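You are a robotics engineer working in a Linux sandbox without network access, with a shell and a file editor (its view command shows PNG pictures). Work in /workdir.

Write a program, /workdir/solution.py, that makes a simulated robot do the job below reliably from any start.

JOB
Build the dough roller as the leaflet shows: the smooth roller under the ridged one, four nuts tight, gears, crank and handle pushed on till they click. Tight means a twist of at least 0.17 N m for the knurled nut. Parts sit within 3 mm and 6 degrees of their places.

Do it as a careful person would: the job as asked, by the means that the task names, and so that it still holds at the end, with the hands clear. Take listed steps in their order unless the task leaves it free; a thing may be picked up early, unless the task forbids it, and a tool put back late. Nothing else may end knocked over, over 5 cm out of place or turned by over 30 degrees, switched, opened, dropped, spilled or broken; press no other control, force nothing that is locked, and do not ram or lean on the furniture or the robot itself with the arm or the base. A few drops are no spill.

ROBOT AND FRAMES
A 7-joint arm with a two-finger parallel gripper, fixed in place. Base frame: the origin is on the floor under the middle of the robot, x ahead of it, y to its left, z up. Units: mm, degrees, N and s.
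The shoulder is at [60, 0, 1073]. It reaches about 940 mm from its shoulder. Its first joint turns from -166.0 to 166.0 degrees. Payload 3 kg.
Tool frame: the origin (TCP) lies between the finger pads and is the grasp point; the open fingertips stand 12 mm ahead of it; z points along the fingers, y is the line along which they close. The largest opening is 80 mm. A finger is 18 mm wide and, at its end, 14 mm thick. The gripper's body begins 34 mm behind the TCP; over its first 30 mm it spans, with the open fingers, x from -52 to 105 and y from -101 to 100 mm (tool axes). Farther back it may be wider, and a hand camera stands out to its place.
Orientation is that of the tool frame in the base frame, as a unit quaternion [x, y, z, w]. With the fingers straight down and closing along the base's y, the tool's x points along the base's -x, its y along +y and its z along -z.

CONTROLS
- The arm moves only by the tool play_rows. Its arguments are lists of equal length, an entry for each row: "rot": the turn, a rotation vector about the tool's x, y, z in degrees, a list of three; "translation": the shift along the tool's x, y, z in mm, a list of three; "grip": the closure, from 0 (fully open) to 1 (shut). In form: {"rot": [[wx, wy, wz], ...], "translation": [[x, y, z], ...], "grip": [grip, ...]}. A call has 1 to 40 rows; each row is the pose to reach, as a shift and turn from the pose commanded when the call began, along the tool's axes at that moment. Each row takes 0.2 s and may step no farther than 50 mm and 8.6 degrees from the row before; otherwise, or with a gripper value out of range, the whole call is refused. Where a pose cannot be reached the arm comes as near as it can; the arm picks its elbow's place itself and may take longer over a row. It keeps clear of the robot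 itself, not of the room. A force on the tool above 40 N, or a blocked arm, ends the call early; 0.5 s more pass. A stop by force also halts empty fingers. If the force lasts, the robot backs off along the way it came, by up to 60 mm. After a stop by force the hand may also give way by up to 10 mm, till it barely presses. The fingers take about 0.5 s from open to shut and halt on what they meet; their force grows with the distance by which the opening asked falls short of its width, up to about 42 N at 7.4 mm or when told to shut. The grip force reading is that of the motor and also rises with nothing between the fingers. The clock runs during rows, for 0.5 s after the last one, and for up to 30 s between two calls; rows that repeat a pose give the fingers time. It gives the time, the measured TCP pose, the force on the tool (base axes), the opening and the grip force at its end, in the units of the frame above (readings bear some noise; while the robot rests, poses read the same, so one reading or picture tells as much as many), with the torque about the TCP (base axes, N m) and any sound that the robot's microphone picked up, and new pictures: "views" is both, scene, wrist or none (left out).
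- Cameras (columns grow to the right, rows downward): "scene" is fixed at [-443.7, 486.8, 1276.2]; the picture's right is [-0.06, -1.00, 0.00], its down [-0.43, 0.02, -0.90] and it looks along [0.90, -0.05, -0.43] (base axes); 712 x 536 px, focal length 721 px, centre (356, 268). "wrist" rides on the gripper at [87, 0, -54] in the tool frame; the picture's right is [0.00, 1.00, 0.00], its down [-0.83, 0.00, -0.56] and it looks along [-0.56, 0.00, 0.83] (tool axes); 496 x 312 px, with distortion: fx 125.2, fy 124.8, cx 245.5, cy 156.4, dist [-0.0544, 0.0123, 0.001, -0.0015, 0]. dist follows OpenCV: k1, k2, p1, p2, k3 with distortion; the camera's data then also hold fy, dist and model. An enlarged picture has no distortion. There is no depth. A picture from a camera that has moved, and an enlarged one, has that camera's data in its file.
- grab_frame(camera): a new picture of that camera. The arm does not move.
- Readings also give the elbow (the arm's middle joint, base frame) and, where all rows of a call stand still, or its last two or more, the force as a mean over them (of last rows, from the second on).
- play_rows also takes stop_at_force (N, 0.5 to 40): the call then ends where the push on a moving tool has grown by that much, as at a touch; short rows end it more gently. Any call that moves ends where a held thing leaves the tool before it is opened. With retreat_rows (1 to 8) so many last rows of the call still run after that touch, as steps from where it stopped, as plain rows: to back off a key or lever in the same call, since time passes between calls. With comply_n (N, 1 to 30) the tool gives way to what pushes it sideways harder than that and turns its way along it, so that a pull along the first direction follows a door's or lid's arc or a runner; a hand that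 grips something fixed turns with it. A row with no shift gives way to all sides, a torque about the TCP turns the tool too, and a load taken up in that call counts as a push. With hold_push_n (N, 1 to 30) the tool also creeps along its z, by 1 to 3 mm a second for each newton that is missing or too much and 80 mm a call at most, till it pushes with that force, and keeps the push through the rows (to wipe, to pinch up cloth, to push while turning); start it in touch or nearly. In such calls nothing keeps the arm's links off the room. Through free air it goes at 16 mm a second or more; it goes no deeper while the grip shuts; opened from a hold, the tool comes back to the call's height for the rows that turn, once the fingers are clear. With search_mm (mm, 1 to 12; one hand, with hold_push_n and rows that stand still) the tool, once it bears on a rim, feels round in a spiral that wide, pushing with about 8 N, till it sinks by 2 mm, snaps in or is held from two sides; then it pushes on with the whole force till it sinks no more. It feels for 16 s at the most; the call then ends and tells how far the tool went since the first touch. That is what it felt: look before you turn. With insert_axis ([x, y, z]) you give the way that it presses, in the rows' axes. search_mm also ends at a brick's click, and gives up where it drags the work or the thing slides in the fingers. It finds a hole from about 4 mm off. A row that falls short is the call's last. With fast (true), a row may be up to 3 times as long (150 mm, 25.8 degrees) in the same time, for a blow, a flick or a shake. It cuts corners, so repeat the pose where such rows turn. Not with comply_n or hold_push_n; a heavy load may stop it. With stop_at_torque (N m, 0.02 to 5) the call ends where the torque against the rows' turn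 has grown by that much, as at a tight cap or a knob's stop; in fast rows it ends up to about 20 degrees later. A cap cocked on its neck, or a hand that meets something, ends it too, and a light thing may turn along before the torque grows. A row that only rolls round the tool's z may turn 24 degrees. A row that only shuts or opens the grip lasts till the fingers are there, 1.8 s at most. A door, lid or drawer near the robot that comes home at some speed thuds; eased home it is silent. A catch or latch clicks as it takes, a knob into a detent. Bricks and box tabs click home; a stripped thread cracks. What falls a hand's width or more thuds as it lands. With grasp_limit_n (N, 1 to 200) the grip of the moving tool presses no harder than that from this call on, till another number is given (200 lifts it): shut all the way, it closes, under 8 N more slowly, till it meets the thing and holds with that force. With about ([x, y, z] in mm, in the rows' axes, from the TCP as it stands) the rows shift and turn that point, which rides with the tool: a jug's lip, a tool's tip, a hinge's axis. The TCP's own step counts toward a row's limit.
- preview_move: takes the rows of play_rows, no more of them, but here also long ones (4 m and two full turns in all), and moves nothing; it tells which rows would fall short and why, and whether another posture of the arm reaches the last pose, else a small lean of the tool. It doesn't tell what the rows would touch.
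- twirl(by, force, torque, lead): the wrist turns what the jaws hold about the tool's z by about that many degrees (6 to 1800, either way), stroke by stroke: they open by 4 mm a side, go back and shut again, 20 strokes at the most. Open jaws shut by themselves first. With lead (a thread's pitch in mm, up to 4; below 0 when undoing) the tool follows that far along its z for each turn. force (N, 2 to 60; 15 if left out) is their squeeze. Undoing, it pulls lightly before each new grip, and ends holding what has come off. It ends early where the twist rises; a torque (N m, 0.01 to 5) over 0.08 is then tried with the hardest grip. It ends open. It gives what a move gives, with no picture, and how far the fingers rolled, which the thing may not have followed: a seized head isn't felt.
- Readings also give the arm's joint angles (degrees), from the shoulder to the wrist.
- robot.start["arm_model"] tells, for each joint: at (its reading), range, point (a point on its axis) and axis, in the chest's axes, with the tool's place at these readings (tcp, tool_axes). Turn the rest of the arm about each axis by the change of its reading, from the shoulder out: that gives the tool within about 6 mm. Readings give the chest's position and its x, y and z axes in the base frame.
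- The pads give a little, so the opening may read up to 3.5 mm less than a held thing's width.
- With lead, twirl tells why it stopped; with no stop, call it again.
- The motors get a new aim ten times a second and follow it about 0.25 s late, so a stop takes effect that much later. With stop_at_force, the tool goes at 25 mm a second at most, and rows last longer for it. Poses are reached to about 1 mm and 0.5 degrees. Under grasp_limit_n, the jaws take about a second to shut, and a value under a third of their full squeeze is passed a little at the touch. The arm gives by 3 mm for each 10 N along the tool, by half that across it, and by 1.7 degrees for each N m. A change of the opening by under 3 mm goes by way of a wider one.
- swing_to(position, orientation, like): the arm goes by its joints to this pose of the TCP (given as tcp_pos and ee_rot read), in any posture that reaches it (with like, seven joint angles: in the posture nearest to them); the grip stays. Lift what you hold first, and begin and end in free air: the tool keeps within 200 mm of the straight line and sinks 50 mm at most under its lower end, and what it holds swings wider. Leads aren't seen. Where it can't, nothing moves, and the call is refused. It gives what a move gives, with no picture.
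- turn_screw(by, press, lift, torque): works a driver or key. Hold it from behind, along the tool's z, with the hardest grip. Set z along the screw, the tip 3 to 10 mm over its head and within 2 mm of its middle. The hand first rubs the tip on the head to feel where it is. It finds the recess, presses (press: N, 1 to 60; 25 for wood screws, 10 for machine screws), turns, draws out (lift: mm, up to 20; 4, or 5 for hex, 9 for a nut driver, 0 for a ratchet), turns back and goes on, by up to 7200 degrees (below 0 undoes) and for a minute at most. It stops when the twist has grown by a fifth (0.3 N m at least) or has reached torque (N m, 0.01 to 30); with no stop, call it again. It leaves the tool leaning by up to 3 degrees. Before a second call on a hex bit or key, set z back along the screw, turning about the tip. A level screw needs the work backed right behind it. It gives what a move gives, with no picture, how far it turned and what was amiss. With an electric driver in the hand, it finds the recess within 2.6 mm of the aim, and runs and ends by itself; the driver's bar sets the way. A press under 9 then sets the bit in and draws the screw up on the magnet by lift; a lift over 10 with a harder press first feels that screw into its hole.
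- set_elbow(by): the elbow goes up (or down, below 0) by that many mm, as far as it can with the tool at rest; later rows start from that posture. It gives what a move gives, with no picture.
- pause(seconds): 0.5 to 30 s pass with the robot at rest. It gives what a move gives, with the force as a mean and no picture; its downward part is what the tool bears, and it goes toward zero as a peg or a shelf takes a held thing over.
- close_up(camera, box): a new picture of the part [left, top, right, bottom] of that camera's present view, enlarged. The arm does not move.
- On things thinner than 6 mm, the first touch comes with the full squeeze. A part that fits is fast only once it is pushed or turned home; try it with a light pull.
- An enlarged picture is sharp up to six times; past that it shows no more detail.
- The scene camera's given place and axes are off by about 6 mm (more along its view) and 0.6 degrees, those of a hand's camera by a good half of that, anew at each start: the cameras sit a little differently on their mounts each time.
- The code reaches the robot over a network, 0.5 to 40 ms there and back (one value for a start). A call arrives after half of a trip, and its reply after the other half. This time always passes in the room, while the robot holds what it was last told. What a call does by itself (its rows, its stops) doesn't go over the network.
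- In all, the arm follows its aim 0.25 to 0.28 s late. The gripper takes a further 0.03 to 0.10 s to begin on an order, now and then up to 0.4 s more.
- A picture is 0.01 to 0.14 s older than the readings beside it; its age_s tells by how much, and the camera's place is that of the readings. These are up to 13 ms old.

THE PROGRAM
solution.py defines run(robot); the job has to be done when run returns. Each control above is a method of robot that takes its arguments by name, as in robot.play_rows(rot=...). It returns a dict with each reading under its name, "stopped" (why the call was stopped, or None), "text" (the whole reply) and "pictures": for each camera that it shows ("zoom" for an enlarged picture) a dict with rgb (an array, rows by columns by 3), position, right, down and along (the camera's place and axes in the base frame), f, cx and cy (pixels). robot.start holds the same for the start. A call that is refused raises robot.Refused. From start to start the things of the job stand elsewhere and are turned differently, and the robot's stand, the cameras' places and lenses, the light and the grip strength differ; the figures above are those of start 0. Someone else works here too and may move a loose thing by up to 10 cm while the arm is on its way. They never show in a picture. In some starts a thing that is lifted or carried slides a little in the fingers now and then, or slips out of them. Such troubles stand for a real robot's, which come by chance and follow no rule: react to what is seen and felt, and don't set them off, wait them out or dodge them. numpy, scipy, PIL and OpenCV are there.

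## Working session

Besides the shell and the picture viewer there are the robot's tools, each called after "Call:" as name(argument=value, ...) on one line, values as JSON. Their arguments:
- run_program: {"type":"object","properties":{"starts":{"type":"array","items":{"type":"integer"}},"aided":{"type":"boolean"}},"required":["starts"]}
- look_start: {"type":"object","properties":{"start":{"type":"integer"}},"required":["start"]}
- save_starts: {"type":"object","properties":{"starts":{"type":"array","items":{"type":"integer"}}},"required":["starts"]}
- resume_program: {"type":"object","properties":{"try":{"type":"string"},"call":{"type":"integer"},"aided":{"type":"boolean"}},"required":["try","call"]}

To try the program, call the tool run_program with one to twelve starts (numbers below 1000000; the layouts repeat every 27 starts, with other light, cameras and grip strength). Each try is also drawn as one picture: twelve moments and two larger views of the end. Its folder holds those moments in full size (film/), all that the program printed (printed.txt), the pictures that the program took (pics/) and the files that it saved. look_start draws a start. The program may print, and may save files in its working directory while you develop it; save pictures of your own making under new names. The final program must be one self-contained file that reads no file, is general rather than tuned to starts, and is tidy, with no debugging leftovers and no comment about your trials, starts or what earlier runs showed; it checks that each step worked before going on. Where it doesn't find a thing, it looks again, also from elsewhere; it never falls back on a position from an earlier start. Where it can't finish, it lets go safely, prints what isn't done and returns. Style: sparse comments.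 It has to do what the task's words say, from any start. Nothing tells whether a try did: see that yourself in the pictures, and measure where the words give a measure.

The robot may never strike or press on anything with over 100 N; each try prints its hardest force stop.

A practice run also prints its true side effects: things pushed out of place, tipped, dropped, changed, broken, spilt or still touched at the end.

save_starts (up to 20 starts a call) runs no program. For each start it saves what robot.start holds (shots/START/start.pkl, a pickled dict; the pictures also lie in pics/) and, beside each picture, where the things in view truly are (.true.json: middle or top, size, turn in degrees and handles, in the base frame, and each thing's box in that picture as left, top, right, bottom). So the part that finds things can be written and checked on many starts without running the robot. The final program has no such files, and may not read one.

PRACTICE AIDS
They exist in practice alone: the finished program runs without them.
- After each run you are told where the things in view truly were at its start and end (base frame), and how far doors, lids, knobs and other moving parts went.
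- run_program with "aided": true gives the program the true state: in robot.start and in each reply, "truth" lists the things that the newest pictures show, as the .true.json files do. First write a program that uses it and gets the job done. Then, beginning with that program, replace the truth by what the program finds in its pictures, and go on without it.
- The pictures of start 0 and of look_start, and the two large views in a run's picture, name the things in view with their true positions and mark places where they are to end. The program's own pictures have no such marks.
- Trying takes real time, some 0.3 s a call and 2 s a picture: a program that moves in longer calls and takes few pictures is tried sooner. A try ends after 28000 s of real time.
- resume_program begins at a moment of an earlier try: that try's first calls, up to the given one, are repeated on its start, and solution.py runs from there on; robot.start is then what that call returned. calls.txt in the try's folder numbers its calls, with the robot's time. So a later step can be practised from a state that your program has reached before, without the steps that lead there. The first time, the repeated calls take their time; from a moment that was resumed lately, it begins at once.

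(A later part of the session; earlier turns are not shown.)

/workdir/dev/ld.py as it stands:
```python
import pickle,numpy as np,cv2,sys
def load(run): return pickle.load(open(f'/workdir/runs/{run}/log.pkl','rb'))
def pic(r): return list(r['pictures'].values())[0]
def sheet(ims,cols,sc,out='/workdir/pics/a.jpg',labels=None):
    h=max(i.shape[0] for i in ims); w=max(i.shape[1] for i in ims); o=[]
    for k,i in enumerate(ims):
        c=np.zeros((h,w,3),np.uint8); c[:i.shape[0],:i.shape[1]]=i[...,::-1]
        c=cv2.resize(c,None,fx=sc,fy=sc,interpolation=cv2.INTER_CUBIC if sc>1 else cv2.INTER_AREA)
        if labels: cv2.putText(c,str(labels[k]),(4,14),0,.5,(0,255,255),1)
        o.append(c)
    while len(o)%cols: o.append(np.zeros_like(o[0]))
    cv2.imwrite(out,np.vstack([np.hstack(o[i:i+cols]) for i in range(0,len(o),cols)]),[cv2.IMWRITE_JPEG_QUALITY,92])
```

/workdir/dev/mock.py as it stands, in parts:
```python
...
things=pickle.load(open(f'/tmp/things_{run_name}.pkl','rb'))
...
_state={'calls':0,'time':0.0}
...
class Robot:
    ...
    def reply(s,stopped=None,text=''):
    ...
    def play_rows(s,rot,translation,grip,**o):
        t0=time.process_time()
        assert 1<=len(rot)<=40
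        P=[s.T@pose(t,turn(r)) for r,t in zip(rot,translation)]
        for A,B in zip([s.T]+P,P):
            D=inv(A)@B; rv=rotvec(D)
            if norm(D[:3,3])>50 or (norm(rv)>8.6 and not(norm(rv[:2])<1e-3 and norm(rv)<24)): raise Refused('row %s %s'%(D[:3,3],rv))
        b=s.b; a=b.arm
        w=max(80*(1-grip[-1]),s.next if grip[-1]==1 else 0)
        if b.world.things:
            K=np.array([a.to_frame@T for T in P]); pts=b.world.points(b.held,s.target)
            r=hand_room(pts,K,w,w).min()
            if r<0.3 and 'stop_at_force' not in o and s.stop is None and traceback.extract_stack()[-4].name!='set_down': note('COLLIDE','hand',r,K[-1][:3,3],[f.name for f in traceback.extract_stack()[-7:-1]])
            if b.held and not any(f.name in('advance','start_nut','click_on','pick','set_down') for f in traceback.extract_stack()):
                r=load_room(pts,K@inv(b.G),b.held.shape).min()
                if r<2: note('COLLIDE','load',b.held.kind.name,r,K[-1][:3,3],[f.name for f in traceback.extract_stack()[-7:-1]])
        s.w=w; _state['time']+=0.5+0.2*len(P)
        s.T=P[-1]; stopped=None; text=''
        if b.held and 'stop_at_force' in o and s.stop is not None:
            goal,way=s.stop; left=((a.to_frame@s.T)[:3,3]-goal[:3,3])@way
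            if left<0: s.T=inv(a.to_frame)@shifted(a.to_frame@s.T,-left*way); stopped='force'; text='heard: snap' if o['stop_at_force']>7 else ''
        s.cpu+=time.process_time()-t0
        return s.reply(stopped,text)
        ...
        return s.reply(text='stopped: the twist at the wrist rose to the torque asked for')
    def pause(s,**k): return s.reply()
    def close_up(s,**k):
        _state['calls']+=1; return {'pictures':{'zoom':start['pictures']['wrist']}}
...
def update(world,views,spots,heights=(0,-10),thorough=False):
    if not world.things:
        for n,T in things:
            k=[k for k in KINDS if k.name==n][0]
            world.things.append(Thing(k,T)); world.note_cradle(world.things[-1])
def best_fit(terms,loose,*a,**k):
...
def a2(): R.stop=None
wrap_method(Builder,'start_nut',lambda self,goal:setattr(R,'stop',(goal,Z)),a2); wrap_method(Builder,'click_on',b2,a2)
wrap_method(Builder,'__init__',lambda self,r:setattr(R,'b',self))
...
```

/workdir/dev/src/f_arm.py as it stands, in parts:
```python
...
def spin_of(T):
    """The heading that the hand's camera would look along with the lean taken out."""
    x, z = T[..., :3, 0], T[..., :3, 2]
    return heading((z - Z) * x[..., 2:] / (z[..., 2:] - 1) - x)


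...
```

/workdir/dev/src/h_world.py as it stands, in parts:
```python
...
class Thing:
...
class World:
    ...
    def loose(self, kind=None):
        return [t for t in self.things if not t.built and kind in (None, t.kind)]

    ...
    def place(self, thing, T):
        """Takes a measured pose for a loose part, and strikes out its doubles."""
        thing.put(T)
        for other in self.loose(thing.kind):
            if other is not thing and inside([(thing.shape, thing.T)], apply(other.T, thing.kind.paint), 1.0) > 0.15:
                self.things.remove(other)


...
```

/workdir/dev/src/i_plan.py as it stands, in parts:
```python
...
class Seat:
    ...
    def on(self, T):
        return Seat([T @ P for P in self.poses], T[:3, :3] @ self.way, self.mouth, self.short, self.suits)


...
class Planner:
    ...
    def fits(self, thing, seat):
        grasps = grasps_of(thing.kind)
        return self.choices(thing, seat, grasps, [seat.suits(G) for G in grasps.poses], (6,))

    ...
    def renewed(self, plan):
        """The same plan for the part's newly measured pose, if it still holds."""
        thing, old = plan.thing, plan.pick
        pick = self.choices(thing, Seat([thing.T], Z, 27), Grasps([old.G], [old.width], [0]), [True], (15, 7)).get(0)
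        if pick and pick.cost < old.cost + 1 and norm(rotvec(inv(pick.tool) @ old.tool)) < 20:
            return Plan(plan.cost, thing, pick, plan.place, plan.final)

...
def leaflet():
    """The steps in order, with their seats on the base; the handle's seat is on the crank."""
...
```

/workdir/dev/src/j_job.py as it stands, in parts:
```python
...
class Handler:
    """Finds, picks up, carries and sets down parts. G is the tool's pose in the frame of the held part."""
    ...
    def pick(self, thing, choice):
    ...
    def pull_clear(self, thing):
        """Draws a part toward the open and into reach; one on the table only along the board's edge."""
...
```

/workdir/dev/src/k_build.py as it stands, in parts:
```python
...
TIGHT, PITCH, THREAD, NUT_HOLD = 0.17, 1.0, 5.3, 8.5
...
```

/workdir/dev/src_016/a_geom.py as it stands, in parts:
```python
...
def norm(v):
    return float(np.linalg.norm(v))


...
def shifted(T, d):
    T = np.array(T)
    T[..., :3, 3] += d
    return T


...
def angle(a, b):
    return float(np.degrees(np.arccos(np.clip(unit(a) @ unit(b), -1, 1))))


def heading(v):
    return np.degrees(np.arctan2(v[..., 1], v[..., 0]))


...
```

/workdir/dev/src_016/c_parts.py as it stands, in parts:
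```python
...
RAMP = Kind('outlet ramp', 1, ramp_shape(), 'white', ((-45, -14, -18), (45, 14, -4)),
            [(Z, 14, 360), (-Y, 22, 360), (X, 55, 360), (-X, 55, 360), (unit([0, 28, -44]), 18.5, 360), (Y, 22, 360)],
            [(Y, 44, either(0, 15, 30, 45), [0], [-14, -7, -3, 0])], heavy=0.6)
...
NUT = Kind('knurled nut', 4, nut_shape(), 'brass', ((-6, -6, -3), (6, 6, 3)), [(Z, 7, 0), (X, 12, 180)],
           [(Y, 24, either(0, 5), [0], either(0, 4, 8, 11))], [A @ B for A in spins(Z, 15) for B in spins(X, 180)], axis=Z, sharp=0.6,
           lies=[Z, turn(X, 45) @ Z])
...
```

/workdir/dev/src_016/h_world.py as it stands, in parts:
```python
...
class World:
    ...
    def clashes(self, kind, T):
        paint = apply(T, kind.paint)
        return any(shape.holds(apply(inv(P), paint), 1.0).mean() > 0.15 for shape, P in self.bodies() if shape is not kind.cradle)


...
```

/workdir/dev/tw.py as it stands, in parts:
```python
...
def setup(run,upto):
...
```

```bash
cd /workdir/dev; cat src/e_search.py; cat src/c_parts.py
```

```text
# ---------------------------------------------------------------- finding things


def colours(view):
    """Masks of the kit's colours, taken against the colour of the board."""
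    if not hasattr(view, 'masks'):
        rgb = cv2.GaussianBlur(view.rgb.astype(np.float32), (0, 0), 0.7)
        few = rgb[::3, ::3].reshape(-1, 3)
        top, low = few.max(1), few.min(1)
        pale = (top - low < 0.35 * top) & (top < 250) & (top > 0.5 * np.percentile(top, 90))
        white = np.median(few[pale], axis=0) if pale.mean() > 0.03 else np.full(3, 180.0)
        if view.cast is not None:
            white = view.cast * white.mean()
        glare, bright = rgb.max(2) > 247, rgb.max(2) > 230
        rgb = (rgb / white).astype(np.float32)
        hue, sat, value = cv2.split(cv2.cvtColor(rgb, cv2.COLOR_RGB2HSV))
        hue = np.where(hue > 300, hue - 360, hue)
        pale = (sat < 0.3) & (value > 0.25) | glare & (sat < 0.4)
        yellow = (hue > 34) & (hue < 80) & (sat > 0.33)
        view.masks = {
            'green': (hue > 95) & (hue < 176) & (sat > 0.17),
            'yellow': yellow,
            'brass': yellow | bright & (value > 1.15) & (hue < 120),
            'red': (hue < 12) & (sat > 0.3),
            'brown': (hue > 9) & (hue < 35) & (sat > 0.22),
            'black': (value < 0.5) & ((sat < 0.35) | (value < 0.15)),
            'white': pale & (value > 0.55),
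            'steel': pale & (glare | (rgb[..., 2] - rgb[..., 0] > 0.03 * value)),
        }
    return view.masks


def silhouette(view, shape, T, scale=1.0):
    mask = np.zeros((int(view.height * scale), int(view.width * scale)), np.uint8)
    for hull in shape.hulls:
        q = apply(view.to_camera @ T, hull)
        if (q[:, 2] > 10).all():
            uv = np.clip(view.pixels(q) * scale, -4000, 4000)
            cv2.fillConvexPoly(mask, cv2.convexHull(np.round(uv * 8).astype(np.int32)), 1, shift=3)
    return mask.astype(bool)


def edge_maps(view, level):
    """For each of eight directions, how near each pixel lies to such an edge; level 0 is the coarser."""
    if not hasattr(view, 'maps'):
        gx, gy = (np.array(cv2.split(cv2.Sobel(view.smooth, cv2.CV_32F, *d, scale=1 / 8))) for d in ((1, 0), (0, 1)))
        xx, xy, yy = (gx * gx).sum(0), (gx * gy).sum(0), (gy * gy).sum(0)
        size, normal = np.sqrt(xx + yy), 0.5 * np.arctan2(2 * xy, xx - yy)
        u, v = np.meshgrid(np.arange(view.width, dtype=np.float32), np.arange(view.height, dtype=np.float32))
        sides = [cv2.remap(size, u + k * np.cos(normal), v + k * np.sin(normal), cv2.INTER_LINEAR) for k in (-1, 1)]
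        strength = np.clip(size - 0.7, 0, None) * (size >= np.maximum(*sides))
        strength = strength / (strength + 1.5)
        cos, sin = np.cos(2 * normal), np.sin(2 * normal)
        view.maps = np.zeros((2, 8, view.height // 2, view.width // 2), np.uint8)
        for k in range(8):
            square = np.square((1 - cos * np.float32(np.cos(k * np.pi / 4)) - sin * np.float32(np.sin(k * np.pi / 4))) / 2)
            layer = (255 * strength * square * square).astype(np.uint8)
            layer = cv2.dilate(layer, np.ones((2, 2), np.uint8), anchor=(0, 0))[::2, ::2][:view.height // 2, :view.width // 2]
            for i, falls in enumerate(((0.92, 0.8, 0.6, 0.35), (0.55, 0.2))):
                view.maps[i, k] = np.max([layer] + [fall * cv2.dilate(layer, cv2.getStructuringElement(cv2.MORPH_ELLIPSE, (2 * r + 3,) * 2))
                                                    for r, fall in enumerate(falls)], axis=0)
    return view.maps[level]


def sphere(count):
    k = np.arange(count) + 0.5
    z = 1 - 2 * k / count
    return np.column_stack([np.sqrt(1 - z * z) * np.cos(2.39996 * k), np.sqrt(1 - z * z) * np.sin(2.39996 * k), z])


SIGHTS = sphere(140)


def template(kind):
    """For each of SIGHTS, rows of an edge point, its direction, a point on the paint and one just beside the part."""
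    if not hasattr(kind, 'template'):
        shape, rows, dice = kind.shape, [], np.random.default_rng(0)
        for sight in SIGHTS:
            eye = shape.middle + 350 * sight
            points, ways, weights = shape.outline(eye)
            normals = np.cross(ways, sight)
            total = np.cumsum(weights * np.linalg.norm(normals, axis=1))
            i = np.searchsorted(total, (np.arange(60) + 0.5) / 60 * total[-1])
            beside = np.vstack([points + 6 * unit(normals), points - 6 * unit(normals)])
            beside = beside[~shape.hides(eye, eye + 2 * (beside - eye), 3.0)]
            rows.append(np.stack([points[i], ways[i], dice.choice(kind.paint, 60), dice.choice(beside, 60)], 1))
        kind.template = np.array(rows, np.float32)
    return kind.template


def in_view(view, points):
    q = apply(view.to_camera, points)
    uv = view.pixels(q)
    seen = view.inside(uv, 1) & (q[..., 2] > 20)
    uv = np.where(seen[..., None], uv + 0.5, 0).astype(int)
    return uv, seen & ~covered(view)[uv[..., 1], uv[..., 0]]


def covered(view):
    """Pixels that show the hand."""
    if not hasattr(view, 'cover'):
        view.cover = np.zeros((view.height, view.width), bool)
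        if view.blockers:
            grid = np.dstack(np.meshgrid(np.arange(2, view.width + 2, 4), np.arange(2, view.height + 2, 4)))
            hidden = view.blocked(view.eye + 400 * view.rays(grid), 1).reshape(grid.shape[:2])
            view.cover = np.kron(hidden, np.ones((4, 4), bool))[:view.height, :view.width]
    return view.cover


def colour_score(views, colour, points):
    """For each set of points, the share that has this colour in the views that show it."""
    hits, looks = np.zeros(len(points)), np.zeros(len(points))
    for view in views:
        uv, seen = in_view(view, points)
        hits += (colours(view)[colour][uv[..., 1], uv[..., 0]] & seen).mean(1)
        looks += seen.mean(1)
    return hits / (looks + 0.1)


def match(views, kind, R, p, level=1, stride=1):
    """For each pose (R, p), how well edges and colour agree with such a part."""
    sums = np.zeros((6, len(p)))
    samples = template(kind)[:, ::stride]
    for view in views:
        maps, mask = edge_maps(view, level), colours(view)[kind.colour]
        shown = np.flatnonzero(in_view(view, p + R @ kind.shape.middle)[1])
        for i in np.array_split(shown, len(shown) // 2000 + 1) if len(shown) else ():
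            turned = (view.to_camera[:3, :3] @ R[i]).astype(np.float32)
            origin = apply(view.to_camera, p[i]).astype(np.float32)[:, None]
            rows = samples[(-(origin @ turned)[:, 0] @ SIGHTS.T).argmax(1)]
            rows = (turned @ rows.reshape(len(i), -1, 3).transpose(0, 2, 1)).reshape(len(i), 3, -1, 4).transpose(1, 3, 0, 2)
            q = rows[:, [0, 2, 3]] + origin.T[:, None, 0, :, None]
            xy = q[:2] / np.maximum(q[2], 1)
            along = rows[:2, 1] - xy[:, 0] * rows[2, 1]
            way = (np.arctan2(along[1], along[0]) * np.float32(8 / np.pi) + 16.5).astype(np.int32) & 7
            u, v = ((xy[k] * np.float32(view.focal[k]) + np.float32(view.centre[k] + 0.5)).astype(np.int32) for k in (0, 1))
            seen = (u > 0) & (u < view.width - 1) & (v > 0) & (v < view.height - 1)
            u, v = u * seen, v * seen
            seen &= ~covered(view)[v, u]
            edges = (maps[way, v[0] >> 1, u[0] >> 1] - np.float32(0.4) * maps[way ^ 4, v[0] >> 1, u[0] >> 1]) / 255
            sums[0, i] += (edges * seen[0]).mean(1)
            sums[1:3, i] += (mask[v[1:], u[1:]] & seen[1:]).mean(2)
            sums[3:, i] += seen.mean(2)
    edges, paint, spill = sums[:3] / (sums[3:] + [[0.4], [0.05], [0.05]])
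    return edges * paint * (1 if kind.colour == 'white' else 1 - 0.7 * spill)


def distinct(score, R, p, count, apart):
    """The best poses that differ from each other."""
    order, chosen = np.argsort(-score)[:40 * count], []
    while len(order) and len(chosen) < count:
        i = order[0]
        chosen.append(i)
        order = order[(np.linalg.norm(p[order] - p[i], axis=1) > apart) | (np.abs(R[order] - R[i]).max((1, 2)) > 0.4)]
    return R[chosen], p[chosen]


def polish(views, kind, R, p, level, steps):
    """Random descent from each pose."""
    dice = np.random.default_rng(0)
    for step in steps:
        tries = 24
        x = dice.normal(size=(len(p), tries, 6)) * step * np.array([1, 1, 0.7, *np.array([0.7, 0.7, 1]) / kind.shape.radius])
        x[:, 0] = 0
        x = x.reshape(-1, 6)
        Rs = Rotation.from_rotvec(x[:, 3:]).as_matrix() @ np.repeat(R, tries, 0)
        ps = np.repeat(p, tries, 0) + x[:, :3]
        score = match(views, kind, Rs, ps, level, 2 - level).reshape(-1, tries)
        best = score.argmax(1) + tries * np.arange(len(p))
        R, p = Rs[best], ps[best]
    return score.max(1), R, p


def inside(bodies, points, grow):
    """For each set of points, the largest share that lies within one of the bodies."""
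    return np.max([shape.holds(apply(inv(T), points), grow).mean(-1) for shape, T in bodies] + [np.zeros(points.shape[:-2])], axis=0)


def search(views, kind, spots, rests, heights, bodies=()):
    """Likely poses of a kind that rests in one of these ways, near these spots of its support and outside the bodies."""
    Rs, ps = [], []
    for (up, lift, period), height in itertools.product(rests, heights):
        centres = spots + (lift + height) * Z
        centres = centres[colour_score(views, kind.colour, centres[:, None]) > 0.45]
        centres = centres[inside(bodies, centres[:, None], 3.0) == 0]
        turns = np.array([turn(Z, a) @ align(up, Z) for a in np.linspace(0, period, int(period * kind.shape.radius / 900) + 1, endpoint=False)])
        Rs.append(np.tile(turns, (len(centres), 1, 1)))
        ps.append(np.repeat(centres, len(turns), 0) - Rs[-1] @ kind.paint.mean(0))
    R, p = np.vstack(Rs), np.vstack(ps)
    if not len(p):
        return []
    for stride, count in ((6, 6000), (2, 600)):
        best = np.argsort(-match(views, kind, R, p, 0, stride))[:count]
        R, p = R[best], p[best]
    R, p = distinct(match(views, kind, R, p, 0), R, p, 30, 12)
    for level, steps, count in ((0, (3, 3, 2), 16), (1, (2, 2, 1.5, 1), 10)):
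        score, R, p = polish(views, kind, R, p, level, steps)
        R, p = distinct(score - (inside(bodies, kind.paint @ R.transpose(0, 2, 1) + p[:, None], 1.0) > 0.15), R, p, count, 8)
    return [pose(a, b) for a, b in zip(p, R)]


def green_blobs(view):
    green = cv2.morphologyEx(colours(view)['green'].astype(np.uint8), cv2.MORPH_CLOSE, np.ones((3, 3), np.uint8))
    green = cv2.morphologyEx(green, cv2.MORPH_OPEN, np.ones((3, 3), np.uint8))
    count, labels, stats, centres = cv2.connectedComponentsWithStats(green)
    order = 1 + np.argsort(-stats[1:, cv2.CC_STAT_AREA])[:8]
    return [(labels == i, view.rays(centres[i])[0]) for i in order if stats[i, cv2.CC_STAT_AREA] > 150]


def find_base(views, shoulder):
    """Rough poses of the green base, likeliest first, from its outline in two pictures."""
    plate = Shape().box((-100, -75, 0), (100, 75, PLATE), edges=False).done()
    found = []
    for pair in itertools.product(*map(green_blobs, views)):
        off_ray = [np.eye(3) - np.outer(ray, ray) for _, ray in pair]
        middle = np.linalg.solve(sum(off_ray), sum(P @ v.eye for P, v in zip(off_ray, views)))
        if max(norm(P @ (middle - v.eye)) for P, v in zip(off_ray, views)) > 45 or norm(middle - shoulder) > 1000:
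            continue

        def overlap(x):
            masks = [silhouette(v, plate, pose(x[:3], turn(Z, x[3]))) for v in views]
            return np.mean([(mask & blob).sum() / (mask | blob).sum() for mask, (blob, _) in zip(masks, pair)])

        x = max((np.array([*(middle - 10 * Z), yaw]) for yaw in range(0, 180, 10)), key=overlap)
        score = overlap(x)
        for step in (8, 8, 4, 4, 2) if score > 0.3 else ():
            for d in np.vstack([np.eye(4), -np.eye(4)]):
                trial = overlap(x + step * d)
                if trial > score:
                    x, score = x + step * d, trial
        facing = turn(Z, x[3]) @ Y @ (x[:3] - shoulder) > 0
        found.append((score, pose(x[:3], turn(Z, x[3] + (0 if facing else 180)))))
    return sorted(found, key=lambda f: -f[0])
# ---------------------------------------------------------------- the kit
# The kit's frame: on the board under the middle of the base, x to the crank's side, y away from the label.

PLATE = 16.0
ROD_X, ROD_Y, ROD_TOP = 75.0, 27.0, 155.0
PEG_X, PEG_TOP, RAMP_Y, FEED_Y = 35.0, 24.0, -47.7, 48.7
LOWER, UPPER, CAP_TOP, GUARD_TOP = 71.0, 113.0, 137.0, 141.0
COLLAR, THROW = 89.0, 46.0
SIGNS = list(itertools.product((-1, 1), repeat=2))


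def base_shape():
    s = Shape(4).box((-100, -75, 0), (100, 75, PLATE - 2), gap=lambda p: p[2] < PLATE - 3 or min(abs(p[0]) - 95, abs(p[1]) - 70) > 0)
    for a, b in SIGNS:
        x, y = a * ROD_X, b * ROD_Y
        s.tube((x, y, PLATE), (x, y, ROD_TOP - 1), 3, ends=(False, False), inset=8).ring((x, y, ROD_TOP), Z, 2.0, weight=0.6)
        x, y = a * PEG_X, (RAMP_Y if b < 0 else FEED_Y)
        s.tube((x, y, PLATE), (x, y, PEG_TOP), 3.5, ends=(False, False), weight=0.5, inset=3)
    return s.done()


def block_shape(height, notches):
    h = height / 2 - 0.13
    s = Shape(2.5).box((-7.9, -36.9, -h), (7.9, 36.9, h), gap=lambda p: abs(p[1]) < 6.5 and np.sign(p[2]) in notches)
    for side in (-1, 1):
        for y in (-27.1, 27.1):
            s.ring((0, y, side * height / 2), side * Z, 3.85)
        for end in notches:
            s.ring((side * 8, 0, end * height / 2), side * X, 5.37, arc=-end * Z, weight=1.5)
            s.edge((-8, side * 5.37, end * height / 2), (8, side * 5.37, end * height / 2), end * Z)
    return s.done()


def feed_shape():
    s = Shape().box((-55, -22, -38), (55, 22, 38))
    for x in (-PEG_X, PEG_X):
        s.ring((x, 0, -38), -Z, 4.2)
    return s.done()


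def ramp_shape(front=-3.0):
    s = Shape().prism([(-55, -22, -25), (-55, 22, -25), (-55, 22, 25), (-55, -22, front)], X, 110)
    for x in (-PEG_X, PEG_X):
        s.ring((x, 0, -25), -Z, 4.2)
    return s.done()


def roller_shape(radius, tip):
    s = Shape(2.5).tube((-65, 0, 0), (65, 0, 0), radius)
    s.tube((-85.5, 0, 0), (-65, 0, 0), 5, ends=(False, False)).ring((-85.5, 0, 0), -X, 3.7, rim=True)
    s.tube((65, 0, 0), (85, 0, 0), 5, ends=(False, False)).tube((85, 0, 0), (COLLAR, 0, 0), 8.7)
    return s.tube((COLLAR, 0, 0), (tip, 0, 0), 4, ends=(False, False)).ring((tip, 0, 0), X, 2.7, rim=True).done()


def guard_shape():
    s = Shape().box((-86, -37, 0), (86, 37, 4)).box((-34, -6, 4), (34, 6, 26), gap=lambda p: p[2] < 5)
    for a, b in SIGNS:
        s.ring((a * ROD_X, b * ROD_Y, 4), Z, 3.7)
    return s.done()


def nut_shape():
    s = Shape(2).tube((0, 0, -6.5), (0, 0, 6.5), 11.8, ends=(False, False)).tube((0, 0, -7), (0, 0, 7), 11.5, weight=0, ends=(False, False))
    for side in (-1, 1):
        s.ring(7 * side * Z, side * Z, 11.5, rim=True).ring(7 * side * Z, side * Z, 3.6, weight=1.5)
    return s.done()


def gear_shape():
    s = Shape(2.5).tube((-6, 0, 0), (6, 0, 0), 22.5, weight=0.5)
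    return s.ring((-6, 0, 0), -X, 4.25, weight=2).ring((6, 0, 0), X, 4.25, weight=2).done()


def crank_shape():
    s = Shape(2).tube((0, 0, 0), (20.1, 0, 0), 11).ring((0, 0, 0), -X, 5.55)
    s.box((10.45, -52.65, -5.6), (16.4, -9.5, 5.6), gap=lambda p: p[1] > -11)
    return s.tube((16.4, -THROW, 0), (44.7, -THROW, 0), 2.95, ends=(False, False)).ring((44.7, -THROW, 0), X, 2.5, rim=True).done()


def handle_shape():
    s = Shape(2).tube((-22.7, 0, 0), (22.5, 0, 0), 9.5, ends=(True, False))
    return s.ring((22.2, 0, 0), X, 7.65, rim=True, weight=0.5).ring((-22.7, 0, 0), -X, 3.6).done()


def spins(axis, step):
    return [pose(R=turn(axis, a)) for a in np.arange(0, 360, step)]


def boxes(*corners):
    s = Shape()
    for lo, hi in corners:
        s.box(lo, hi, edges=False)
    return s.done()


class Kind:
    """A sort of part.

    paint: a box inside it that shows its colour. rests: (its up, the paint's height, the period of its turn), the
    usual ones first. pinches: (closing axis, width, grasp points along x, y, z). twins: turns that look nearly alike.
    """

    def __init__(self, name, count, shape, colour, paint, rests, pinches, symmetry=None, usual=1, twins=(), cradle=None,
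                 heavy=0.3, step=15.0, axis=None, sharp=0.72, lies=()):
        self.name, self.count, self.shape, self.colour = name, count, shape, colour
        self.rests, self.usual, self.pinches, self.cradle, self.heavy = rests, rests[:usual], pinches, cradle, heavy
        self.step, self.axis, self.sharp, self.lies = step, axis, sharp, list(lies)
        self.symmetry = np.array(symmetry or [np.eye(4)])
        self.twins = [pose(R=turn(axis, 180)) for axis in twins]
        self.paint = np.unique(np.array(list(itertools.product(*np.linspace(*np.array(paint, float), 3).T))), axis=0)


def either(*values):
    return sorted({sign * v for v in values for sign in (-1, 1)})


def block_kind(name, colour, height, notches):
    h = height / 2
    symmetry = [A @ B for A in spins(Z, 180) for B in spins(X, 180)[:len(notches)]]
    pinches = [(X, 16, [0], either(0, 16, 29), either(0, h - 7, h - 1)), (Y, 74, either(0, 5, 9), [0], either(0, h - 8, h - 3, h + 3)),
               (Z, height, either(0, 5, 9), either(0, 27), [0])]
    return Kind(name, 2, block_shape(height, notches), colour, ((-4, -30, 5 - h), (4, 30, h - 5)),
                [(Z, h, 180), (X, 8, 360), (Y, 37, 360), (-Z, h, 180)], pinches, symmetry, 2, [Y] * (2 - len(notches)))


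def roller_kind(name, colour, radius, tip):
    cradle = boxes(*[((x - 4, -9, -22), (x + 4, 9, 2)) for x in (-75, 75)])
    return Kind(name, 1, roller_shape(radius, tip), colour, ((-55, -8, -8), (55, 8, 8)), [(Z, 21, 360)],
                [(Y, 2 * radius, [0], [0], [0, 3])], spins(X, 15), twins=[Z], cradle=cradle, heavy=2, axis=X, sharp=0.55)


RAMP = Kind('outlet ramp', 1, ramp_shape(), 'white', ((-45, -14, -18), (45, 14, -4)),
            [(Z, 14, 360), (-Y, 22, 360), (X, 55, 360), (-X, 55, 360), (unit([0, 28, -44]), 18.5, 360), (Y, 22, 360)],
            [(Y, 44, either(0, 15, 30, 45), [0], [-14, -7, -3, 0])], heavy=0.6)
FEED = Kind('feed block', 1, feed_shape(), 'brown', ((-45, -14, -30), (45, 14, 30)),
            [(Z, 38, 180), (Y, 22, 360), (X, 55, 360), (-Z, 38, 180)],
            [(Y, 44, either(0, 15, 30, 45), [0], either(0, 16, 28)), (Z, 76, either(0, 22, 44), either(0, 12), [0])],
            spins(Z, 180), 2, [X], heavy=1)
TALL = block_kind('tall block', 'green', 55, (1,))
MIDDLE = block_kind('middle block', 'yellow', 42, (-1, 1))
CAP = block_kind('cap block', 'red', 24, (-1,))
SMOOTH = roller_kind('smooth roller', 'steel', 20, 118.5)
RIDGED = roller_kind('ridged roller', 'yellow', 19.5, 100.5)
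GUARD = Kind('guard plate', 1, guard_shape(), 'black', ((-28, -2, 10), (28, 2, 20)), [(Z, 20, 180)],
             [(Y, 12, either(0, 12), [0], [20, 23])], spins(Z, 180), cradle=boxes(((-60, -30, -7), (60, 30, -1))), heavy=1)
NUT = Kind('knurled nut', 4, nut_shape(), 'brass', ((-6, -6, -3), (6, 6, 3)), [(Z, 7, 0), (X, 12, 180)],
           [(Y, 24, either(0, 5), [0], either(0, 4, 8, 11))], [A @ B for A in spins(Z, 15) for B in spins(X, 180)], axis=Z, sharp=0.6,
           lies=[Z, turn(X, 45) @ Z])
GEAR = Kind('gear', 2, gear_shape(), 'black', ((-2, -11, -11), (2, 11, 11)), [(Z, 20, 180), (X, 6, 0)],
            [(Y, 40.5, either(0, 7, 10, 12), [0], either(0, 3, 6))], [A @ B for A in spins(X, 7.5) for B in spins(Z, 180)], 2, step=7.5, axis=X, sharp=0.55,
            cradle=boxes(((-10, -12, -20), (10, 12, -12)), ((-6, -18, -20), (6, 18, -15))))
CRANK = Kind('roller crank', 1, crank_shape(), 'steel', ((6, -4, -4), (15, 4, 4)), [(Z, 19, 360), (-Z, 13, 360), (X, 10.5, 360)],
             [(Y, 64, [14, 18, 21], [-21], either(0, 4, 8)), (Z, 22, [11, 17], [0, 5], [0]), (X, 7, [13.5], [-27], either(0, 5))]
             + [(turn(X, -5.4 * s) @ Y, 64.3, [18, 21], [-20.5], [8 * s, 10 * s]) for s in (1, -1)],
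             usual=2, sharp=0.6, lies=[turn(X, -5.4 * s) @ Z * s for s in (1, -1)],
             cradle=boxes(((3, -13, -19), (6.5, 13, -0.5)), ((10, -48, -19), (17, -36, -8))))
HANDLE = Kind('crank handle', 1, handle_shape(), 'brown', ((-17, -3, -3), (17, 3, 3)), [(Z, 15, 360), (X, 22.5, 0), (-X, 22.5, 0)],
              [(Y, 19, either(0, 12), [0], either(0, 3, 6))], spins(X, 15), twins=[Z], axis=X,
              cradle=boxes(((-19, -12, -15), (-13.5, 12, -1)), ((13.5, -12, -15), (19, 12, -1))))
KINDS = [FEED, RIDGED, SMOOTH, GUARD, TALL, MIDDLE, CAP, GEAR, NUT, HANDLE, RAMP, CRANK]

BASE = base_shape()
CLUTTER = boxes(((-40, -40, 0), (40, 40, 76)))
EASEL = Shape().prism([(8, 124, 0), (8, 262, 265), (8, 310, 0)], X, 432, edges=False).done()
BOARD, TABLE = np.array([[-440.0, -212.0], [442.0, 320.0]]), -12.0
TABLE_TOP = np.array([[-600.0, -250.0], [540.0, 340.0]])
```

```bash
cd /workdir/dev; cat lib.py tw.py t14.py t22.py t23.py x_nut.py mkthings.py; ls /tmp/things_*
```

```text
import glob,os
for _f in sorted(glob.glob('/workdir/dev/src/*.py')):
    exec(compile(open(_f).read(),_f,'exec'))
from ld import *
np.set_printoptions(precision=2,suppress=True,linewidth=170)
def draw(view,items,sc=2,crop=None):
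    im=cv2.resize(np.ascontiguousarray(view.rgb),None,fx=sc,fy=sc,interpolation=cv2.INTER_CUBIC)
    for shape,T in items:
        p,uv,n,w=seen_edges(view,shape,view.to_camera@T)
        for (u,v) in (uv+.5)*sc-.5: cv2.circle(im,(int(round(u*8)),int(round(v*8))),9,(255,0,255),-1,cv2.LINE_AA,3)
    return im
def note(*a): print(*a)
def keep(*a): pass
def unplain(t):
    if isinstance(t,dict) and 'view' in t:
        v=View.__new__(View); v.cast=None; v.__dict__.update(t['view']); v._smooth=None
        v.blockers=[(hand_shape(v.hand[1]),v.hand[0],1.5)] if hasattr(v,'hand') else []
        return v
    if isinstance(t,list): return [unplain(a) for a in t]
    if isinstance(t,dict): return {k:unplain(v) for k,v in t.items()}
    return t
def kept(run,name):
    return unplain(pickle.load(open(glob.glob(f'/workdir/runs/{run}*/{name}.pkl')[0],'rb')))
import json
def truth(s):
    s=int(str(s).split('start')[-1]); L={}
    for f in glob.glob(f'/workdir/shots/{s}/pics/*.true.json'):
        for t in json.load(open(f))['things']: L[(t['name'],tuple(t['centre']))]=t
    return list(L.values())

def survey_data(r,n=14):
    d=kept(r,'survey')
    if 'kit' in d:
        cal=kept(r,'calibration')
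        for v in cal+d['views']:
            m=inv(v.given)@v.T; v.given=inv(d['kit'])@v.given; v.correct(m); v.blockers=[(b[0],inv(d['kit'])@b[1],b[2]) for b in v.blockers]
        c=board_colour(cal)
        for v in d['views']: v.cast=c
    return d['views'][:n],d.get('kit',d.get('frame'))

def pic_of(run,n,kind='zoom'):
    f=glob.glob(f'/workdir/runs/{run}/pics/{n:03d}_{kind}.png')[0]
    d=json.load(open(f[:-4]+'.json')); d['rgb']=cv2.imread(f)[...,::-1].copy(); return d
def zooms(run): return sorted(int(os.path.basename(f)[:3]) for f in glob.glob(f'/workdir/runs/{run}/pics/*_zoom.png'))
def call_map(run):
    cs=[int(l.split()[0]) for l in open(f'/workdir/runs/{run}/calls.txt') if 'close_up' in l]
    return dict(zip(cs,zooms(run)))
from lib import *
import pickle,time
def setup(run,upto):
    s=int(run.split('start')[-1])
    class R: pass
    R.start=pickle.load(open(f'/workdir/shots/{s}/start.pkl','rb'))
    d=pickle.load(open(f'/workdir/runs/{run}/survey.pkl','rb')); frame=d.get('kit',d.get('frame'))
    arm=Arm(R); arm.rebase(frame); w=World(); P=Planner(arm,w)
    for n,T in pickle.load(open(f'/tmp/things_{run}.pkl','rb')):
        k=[k for k in KINDS if k.name==n][0]
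        w.things.append(Thing(k,T)); w.note_cradle(w.things[-1])
    for k,s in leaflet()[:upto]:
        if k is not NUT: w.things.remove(w.loose(k)[0])
        w.things.append(Thing(k,s.poses[0],True))
    return arm,w,P
from lib import *
import lib,sys
lib.note=lambda *a:None
spots=grid((-600,540),(-250,270))
for r in sys.argv[2:]:
    views,frame=survey_data(r,40); w=World()
    for kind in [k for k in KINDS if k.name.startswith(tuple(sys.argv[1].split(',')))]:
        out=[]
        for T in search(views,kind,spots,kind.usual,(0,-10)):
            if not w.clashes(kind,T):
                fit=refine(views,kind,T,(3,2,1.5,1)); out.append((round(fit.share,2),round(float(agreement(views,kind,fit.T)),2),np.round(fit.T[:3,3]).astype(int).tolist()))
        out.sort(key=lambda o:-o[0]-o[1])
        seen=[]
        for o in out:
            if all(norm(np.subtract(o[2],p[2]))>12 for p in seen): seen.append(o)
        print(r,len(views),kind.name,[(float(a),b,c) for a,b,c in seen[:3]],flush=True)
from lib import *
import pickle
run='016_start12'
class R: pass
R.start=pickle.load(open(f'/workdir/shots/12/start.pkl','rb'))
d=pickle.load(open(f'/workdir/runs/{run}/survey.pkl','rb')); frame=d['frame']
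arm=Arm(R); arm.rebase(frame); w=World(); P=Planner(arm,w)
th=Thing(RAMP,pose((-238.8,193.05,25),turn(Z,-141))); w.things.append(th)
g=grasps_of(RAMP); tools=th.T@g.poses
tilt=np.array([angle(t[:3,2],-Z) for t in tools])
print(arm.kinematics.shoulder)
for lim in (20,35,50,62,80):
    i=np.flatnonzero(tilt<lim)
    q,s,j=arm.kinematics.solve(tools[i]); q2,s2,_=arm.kinematics.solve(shifted(tools[i],45*Z))
    room=hand_room(np.zeros((0,3)),tools[i],44,51)
    k=np.argsort(-np.where(room>2.5,np.minimum(s,s2),-999))[:3]
    for a in k: print(lim,round(tilt[i[a]]),g.poses[i[a]][:3,3],'slack %.1f %.1f room %.1f'%(s[a],s2[a],room[a]),np.round(q[a]),arm_room(w.points(th),j[a:a+1]))
from lib import *
import lib,time
lib.note=lambda *a:None
d=kept('016_start10','round532'); views=d['views']; place=d['place']
spots=grid(place[0]+np.array([-170,170]),place[1]+np.array([-170,170]))
kind=CRANK; items=[]
for T in search(views,kind,spots,kind.rests,(0,-10)):
    fit=refine(views,kind,T,(3,2,1.5,1)); print('%.2f %.2f %.2f'%(agreement(views,kind,T),fit.share,agreement(views,kind,fit.T)),fit.T[:3,3],fit.T[2,:3],heading(fit.T[:3,1]),'from',T[:3,3],T[2,:3])
best=None
for x in (348,352,356):
  for y in (6,10):
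    T=pose((x,y,11),align(CRANK.lies[0],Z))
    fit=refine(views,kind,T,(3,2,1.5,1)); print('true? %.2f %.2f'%(fit.share,agreement(views,kind,fit.T)),fit.T[:3,3],fit.T[2,:3],[colour_score([v],'steel',apply(fit.T,kind.paint)[None]) for v in views])
    best=max(best or fit,fit,key=lambda f:f.share)
ims=[draw(v,[(kind.shape,best.T)]) for v in views]+[cv2.resize(colours(v)['steel'].astype(np.uint8)*255,None,fx=2,fy=2)[...,None].repeat(3,2) for v in views]
sheet(ims,2,0.6)
CONFIG = {16: 'ABCD', 13: 'DCBA', 15: 'BDAC'}


def nut_yaw(arm):
    r = arm.robot.grab_frame(camera='wrist')
    nuts = [t for t in r.get('truth') or [] if 'nut' in t['name']]
    nuts = [t for t in nuts if norm(np.array(t['centre']) - r['tcp_pos']) < 30] if 'tcp_pos' in r else [t for t in nuts if norm(np.array(t['centre']) - arm.reply['tcp_pos']) < 30]
    return (nuts[0]['yaw'], nuts[0]['centre'][2]) if nuts else None


def reading(arm, reads=5):
    ms = [arm.reply['moment'][2]]
    for _ in range(reads - 1):
        arm.take(arm.robot.pause(seconds=0.5))
        ms.append(arm.reply['moment'][2])
    return 'q7 %.1f m %+.2f sd %.2f w %.1f g %.0f fz %.1f' % (arm.q[6], np.mean(ms), np.std(ms), arm.width, arm.reply['grip_force'], arm.force[2])


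def curve(arm, step, count):
    arm.grip(0)
    note('CURVE', step, reading(arm), nut_yaw(arm))
    for k in range(count):
        arm.play([arm.T @ pose(R=turn(Z, step))])
        note('   c', reading(arm), nut_yaw(arm), arm.heard)
    arm.grip(34)
    note('   open', nut_yaw(arm))


def spin_down(b, nut, calls=5, **kw):
    arm = b.arm
    for _ in range(calls):
        arm.take(arm.robot.twirl(**{**dict(by=1800, lead=PITCH, torque=NUT_TORQUE), **kw}))
        note('  twirl', kw, arm.q[6], nut_yaw(arm), tail(arm))
        arm.aim_opening(max(arm.width, 32))
        twisted, rise = 'torque asked' in arm.text, b.nut_rise(nut)
        arm.shift((nut.middle[2] + rise + NUT_HOLD - arm.T[2, 3]) * Z, stop_at_force=6)
        if twisted:
            break


def rewind(arm, q7):
    arm.grip(36)
    arm.move(arm.T @ pose(R=turn(Z, q7 - arm.q[6])))


def configure(start):
    DEV['skip'] = (0, 1, 4, 7, 15, 16, 17, 18)
    todo = list(CONFIG[start])

    def tighten(b, nut):
        arm, what = b.arm, todo.pop(0)
        note('EXPERIMENT', what)
        spin_down(b, nut)
        rewind(arm, 20)
        if what == 'A':
            curve(arm, -3, 16)
            spin_down(b, nut, 2)
            spin_down(b, nut, 1)
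        if what == 'B':
            curve(arm, 4, 20)
            curve(arm, -3, 20)
        if what == 'C':
            spin_down(b, nut, 1, force=45)
            spin_down(b, nut, 1, force=45, torque=0.4)
            rewind(arm, 20)
            curve(arm, -3, 20)
        if what == 'D':
            for torque in (0.3, 0.3, 0.5, None, None):
                rewind(arm, -30)
                arm.grip(0)
                arm.play(between(arm.T, arm.T @ pose(R=turn(Z, 90)), 30), **({'stop_at_torque': torque} if torque else {}))
                note('  roll', torque, reading(arm, 8), nut_yaw(arm), arm.heard, tail(arm)[:60])
            arm.grip(34)
            curve(arm, -3, 24)
        nut.tight = True
        arm.grip(34)
        arm.shift(50 * Z, 15)
    Builder.tighten = tighten
import sys,time
from lib import *
import lib
lib.note=lambda *a:None
for r in sys.argv[1:]:
    t=time.time(); views,frame=survey_data(r,40); w=World()
    update(w,views,grid((-600,540),(-250,270)))
    miss=[k.name for k in KINDS if w.missing(k)]
    if miss: update(w,views,grid((-600,540),(-250,270)),thorough=True)
    pickle.dump([(t.kind.name,t.T) for t in w.things],open(f'/tmp/things_{r}.pkl','wb'))
    odd=[(t.kind.name,np.round(t.T[:3,3]).tolist(),np.round(t.T[2,:3],2).tolist()) for t in w.things if np.abs(t.T[2,:3]).max()<.997]
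    print(r,len(views),'%.0fs'%(time.time()-t),'missing',miss,[k.name for k in KINDS if w.missing(k)],len(w.cradles),odd,flush=True)
/tmp/things_007_start0.pkl
/tmp/things_007_start1.pkl
/tmp/things_007_start5.pkl
/tmp/things_007_start8.pkl
/tmp/things_008_start14.pkl
/tmp/things_008_start19.pkl
/tmp/things_008_start2.pkl
/tmp/things_008_start3.pkl
/tmp/things_008_start6.pkl
/tmp/things_008_start9.pkl
/tmp/things_014_start0.pkl
/tmp/things_014_start1.pkl
/tmp/things_014_start3.pkl
/tmp/things_014_start5.pkl
/tmp/things_014_start6.pkl
/tmp/things_014_start7.pkl
/tmp/things_014_start8.pkl
/tmp/things_016_start12.pkl
/tmp/things_016_start4.pkl
```

```bash
cd /workdir/dev; python - <<'E'
s=open('mock.py').read()
s=s.replace("world.things.append(Thing(k,T)); world.note_cradle","world.things.append(Thing(k,T)); world.things[-1].untouched=True; world.note_cradle")
s=s.replace("def pause(s,**k): return s.reply()","def pause(s,**k):\n        _state['calls']+=1; return {'moment':[0,0,0.25]}")
s=s.replace("s.w=w; _state['time']","s.w=w+(0.1*(_state['calls']%16) if any(f.name=='cinch' for f in traceback.extract_stack()) else 0); _state['time']")
s=s.replace("setattr(R,'stop',(goal,Z))","setattr(R,'stop',(shifted(goal,THREAD*Z),Z))")
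open('mock.py','w').write(s)
s=open('tw.py').read()
s=s.replace("w.things.append(Thing(k,T)); w.note_cradle","w.things.append(Thing(k,T)); w.things[-1].untouched=True; w.note_cradle")
open('tw.py','w').write(s)
s=open('t14.py').read()
s=s.replace("if not w.clashes(kind,T):","if True:")
open('t14.py','w').write(s)
E
(time timeout 560 python mock.py 014_start8 2>&1 | tail -20) > /tmp/m1.txt 2>&1 &
(time timeout 560 python mkthings.py 016_start7 016_start12 016_start11 2>&1 | tail) > /tmp/m2.txt 2>&1; wait; cat /tmp/m1.txt /tmp/m2.txt
```

```text
[374 608] plan knurled nut False 24.00 [ 5.  0. 11.] c0.9 tilt5 lean(-0.1 +0.1) spin-0 z6 op39 sh0 | c0.1 tilt0 lean(+0.0 +0.0) spin60 z18 op39 sh0 |
[420 702] SLOW 9.34
[441 743] SLOW 10.68
014_start8 calls 508 time 857 real 91 built 19

real	1m32.468s
user	1m17.337s
sys	0m2.832s
016_start7 12 66s missing [] [] 7 []
016_start12 12 59s missing ['middle block'] [] 7 []
016_start11 12 52s missing ['knurled nut'] [] 7 [('feed block', [-465.0, 61.0, 33.0], [0.14, -0.05, 0.99]), ('tall block', [-462.0, -75.0, 23.0], [-0.06, -0.21, 0.98])]

real	2m58.438s
user	3m34.194s
sys	0m4.347s
```

```bash
cd /workdir/dev; python - <<'E'
import pickle,numpy as np
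for r in ('016_start7','016_start12','016_start11'):
    th=pickle.load(open(f'/tmp/things_{r}.pkl','rb'))
    print(r,[(n[:6],np.round(T[:3,3]).astype(int).tolist()) for n,T in th if n.startswith(('middle','knurled','ridged'))])
E
cat t21.py; python t21.py 016_start11 | grep -i "nut"; python t21.py 016_start12 | grep -i "middle"; W=170 ./L 016_start11 | grep -i -n "found knurled" | head
```

```text
016_start7 [('ridged', [225, -161, 22]), ('middle', [-146, 69, 21]), ('middle', [-480, -202, 9]), ('knurle', [214, 43, 7]), ('knurle', [420, 95, 7]), ('knurle', [136, 66, 7]), ('knurle', [160, -3, 7])]
016_start12 [('ridged', [225, -160, 22]), ('middle', [-362, -168, 21]), ('knurle', [421, 14, 7]), ('knurle', [191, -26, 7]), ('knurle', [149, -65, 7]), ('knurle', [434, -122, 7]), ('middle', [-485, -45, 9])]
016_start11 [('ridged', [225, -161, 22]), ('middle', [-159, -186, 21]), ('middle', [-311, -159, 21]), ('knurle', [366, 91, 7]), ('knurle', [138, -36, 7]), ('knurle', [471, 12, -5]), ('knurle', [422, -119, 7])]
from lib import *
import collections
def kit_truth(s):
    L=truth(s); g=lambda n:[t for t in L if t['name']==n]
    a,b=np.array(g('ridged roller')[0]['centre']),np.array(g('smooth roller')[0]['centre'])
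    yaw=round(heading(a-b)/5)*5 if abs(heading(a-b)-round(heading(a-b)/5)*5)<.8 else heading(a-b)
    R=turn(Z,yaw); F=pose(a-R@[225.2+7.5,-160.5,22],R)
    return F,[(t['name'],apply(inv(F),np.array(t['centre'],float)),wrap(t['yaw']-yaw),t) for t in L]
if __name__=='__main__':
    d=collections.defaultdict(list)
    for s in range(20):
        try: F,L=kit_truth(s)
        except Exception as e: print(s,'fail',e); continue
        sh=apply(inv(F),np.array([60,0,1073.]))
        print(s,'sh',np.round(sh).astype(int),' '.join('%s(%d,%d,%d|%d)'%(n.split()[0][:3],*p,y) for n,p,y,t in L if n.split()[0] in('outlet','feed') or (n.split()[0] in ('tall','middle','cap','knurled') and (abs(p[0])>405 or p[1]>110 or p[1]<-190))))
26:[38 49 198] found knurled nut 1.58 [365.63 91.26 6.97] [-0. 0. 1.]
27:[38 49 198] found knurled nut 1.56 [470.37 11.65 -4.97] [-0. 0. 1.]
28:[38 49 198] found knurled nut 1.55 [137.64 -35.76 7.01] [0. 0. 1.]
29:[38 49 198] found knurled nut 1.15 [454.02 6.46 10.66] [-0.14 -0.1 0.99]
322:[358 956 1970] found knurled nut 1.59 [469.52 11.44 -5.01] [0. 0. 1.]
325:[361 961 1978] found knurled nut 1.59 [469.46 11.29 -5.01] [0. 0. 1.]
328:[364 968 1989] found knurled nut 1.56 [469.29 11.44 -5.01] [0. 0. 1.]
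331:[367 976 2001] found knurled nut 1.36 [421.93 -119.22 7.] [0. 0. -1.]
```

```bash
cd /workdir/dev; cat > t24.py <<'E'
from tw import *
import lib
def desc(c):
    t=c.tool
    return 'c%.1f tilt%.0f lean(%+.1f %+.1f) spin%.0f z%.0f op%.0f sh%.0f |'%(c.cost,angle(t[:3,2],-Z),t[0,2],t[1,2],spin_of(t),t[2,3],c.opening,c.short)
arm,w,P=setup('016_start12',0)
th=w.loose(RAMP)[0]; print(th.T[:3,3],heading(th.T[:3,0]),th.T[2,:3])
k,s=leaflet()[0]
t=time.time(); fits=P.fits(th,s.on(w.base)); plan=P.plan([th],fits); print('t %.0f'%(time.time()-t), plan and (plan.final,plan.pick.G[:3,3],heading(plan.pick.T[:3,0]),desc(plan.pick),desc(plan.place),plan.place.T[:3,3]))
if plan: print('renewed',bool(P.renewed(plan)))
arm,w,P=setup('016_start4',14)
for th in w.loose(NUT): print(th.T[:3,3],norm((th.T[:3,3]-arm.kinematics.shoulder)[:2]))
k,s=leaflet()[14]
for th in w.loose(NUT):
    t=time.time(); fits=P.fits(th,s.on(w.base)); plan=P.plan([th],fits); print(th.T[:3,3],'t %.0f'%(time.time()-t), plan and (plan.final,plan.pick.G[:3,3],desc(plan.pick),desc(plan.place)))
    if not plan:
        h=Handler.__new__(Handler); h.arm,h.world,h.planner=arm,w,P; h.held=None; h.last_seen={}
        class Stop(Exception): pass
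        def go(T): print('go',T[:3,3]); raise Stop
        h.go=go
        for _ in range(3):
            ways=[]
            st=h.stroke
            def stroke(thing,spot,way):
                ways.append(way)
                try: return st(thing,spot,way)
                except Stop: return True
            h.stroke=stroke
            try: h.pull_clear(th)
            except Trouble as e: print(e); break
            del h.stroke
            plan=P.plan([th],fits); print(' now',th.T[:3,3],ways,bool(plan))
            if plan: break
E
timeout 500 python t24.py 2>&1 | tail -30
```

```text
[-238.9   193.02   25.  ] -140.9158471627504 [ 0. -0.  1.]
t 3 (False, array([45.,  0.,  0.]), np.float64(-122.91584716275038), 'c2.2 tilt30 lean(+0.3 +0.4) spin-123 z25 op80 sh0 |', 'c1.8 tilt30 lean(-0.4 -0.4) spin45 z25 op59 sh0 |', array([-270., -140.,   25.]))
renewed False
[ 366.56 -188.63    7.03] 604.2578525043474
[ 227.16 -101.47    7.03] 590.5639779549732
[ 204.53 -209.69    7.04] 485.9490291710182
[440.95  60.03   6.98] 842.3233858415532
[ 366.56 -188.63    7.03] t 0 (True, array([0., 0., 8.]), 'c1.2 tilt0 lean(-0.0 -0.0) spin45 z15 op39 sh0 |', 'c1.6 tilt0 lean(+0.0 +0.0) spin45 z156 op30 sh0 |')
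[ 227.16 -101.47    7.03] t 0 (True, array([0., 0., 8.]), 'c1.2 tilt0 lean(-0.0 -0.0) spin45 z15 op39 sh0 |', 'c1.6 tilt0 lean(+0.0 +0.0) spin45 z156 op30 sh0 |')
[ 204.53 -209.69    7.04] t 0 (True, array([0., 0., 8.]), 'c1.2 tilt0 lean(-0.0 -0.0) spin45 z15 op39 sh0 |', 'c1.6 tilt0 lean(+0.0 +0.0) spin45 z156 op30 sh0 |')
[440.95  60.03   6.98] t 29 (False, array([ 5.,  0., 11.]), 'c0.9 tilt15 lean(+0.2 +0.2) spin45 z18 op39 sh0 |', 'c0.9 tilt15 lean(+0.2 +0.2) spin45 z18 op39 sh0 |')
```

```bash
cd /workdir/dev; sed -i 's/^k,s=leaflet()\[14\]/k,s=leaflet()[14]\nfor th in w.loose(NUT)[:3]: w.things.remove(th)\nw.loose(NUT)[0].put(pose((453,66,-5)))/' t24.py; timeout 500 python t24.py 2>&1 | tail -12
```

```text
[-238.9   193.02   25.  ] -140.9158471627504 [ 0. -0.  1.]
t 5 (False, array([45.,  0.,  0.]), np.float64(-122.91584716275038), 'c2.2 tilt30 lean(+0.3 +0.4) spin-123 z25 op80 sh0 |', 'c1.8 tilt30 lean(-0.4 -0.4) spin45 z25 op59 sh0 |', array([-270., -140.,   25.]))
renewed False
[ 366.56 -188.63    7.03] 604.2578525043474
[ 227.16 -101.47    7.03] 590.5639779549732
[ 204.53 -209.69    7.04] 485.9490291710182
[440.95  60.03   6.98] 842.3233858415532
[453.  66.  -5.] t 3 None
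  stroke knurled nut [453.    66.     1.67] [ -0. -50.   0.] [ 20.04 -14.95   0.  ] -90
go [458.04  74.69  44.56]
 now [453.  36.  -5.] [array([ -0., -50.,   0.])] True
```

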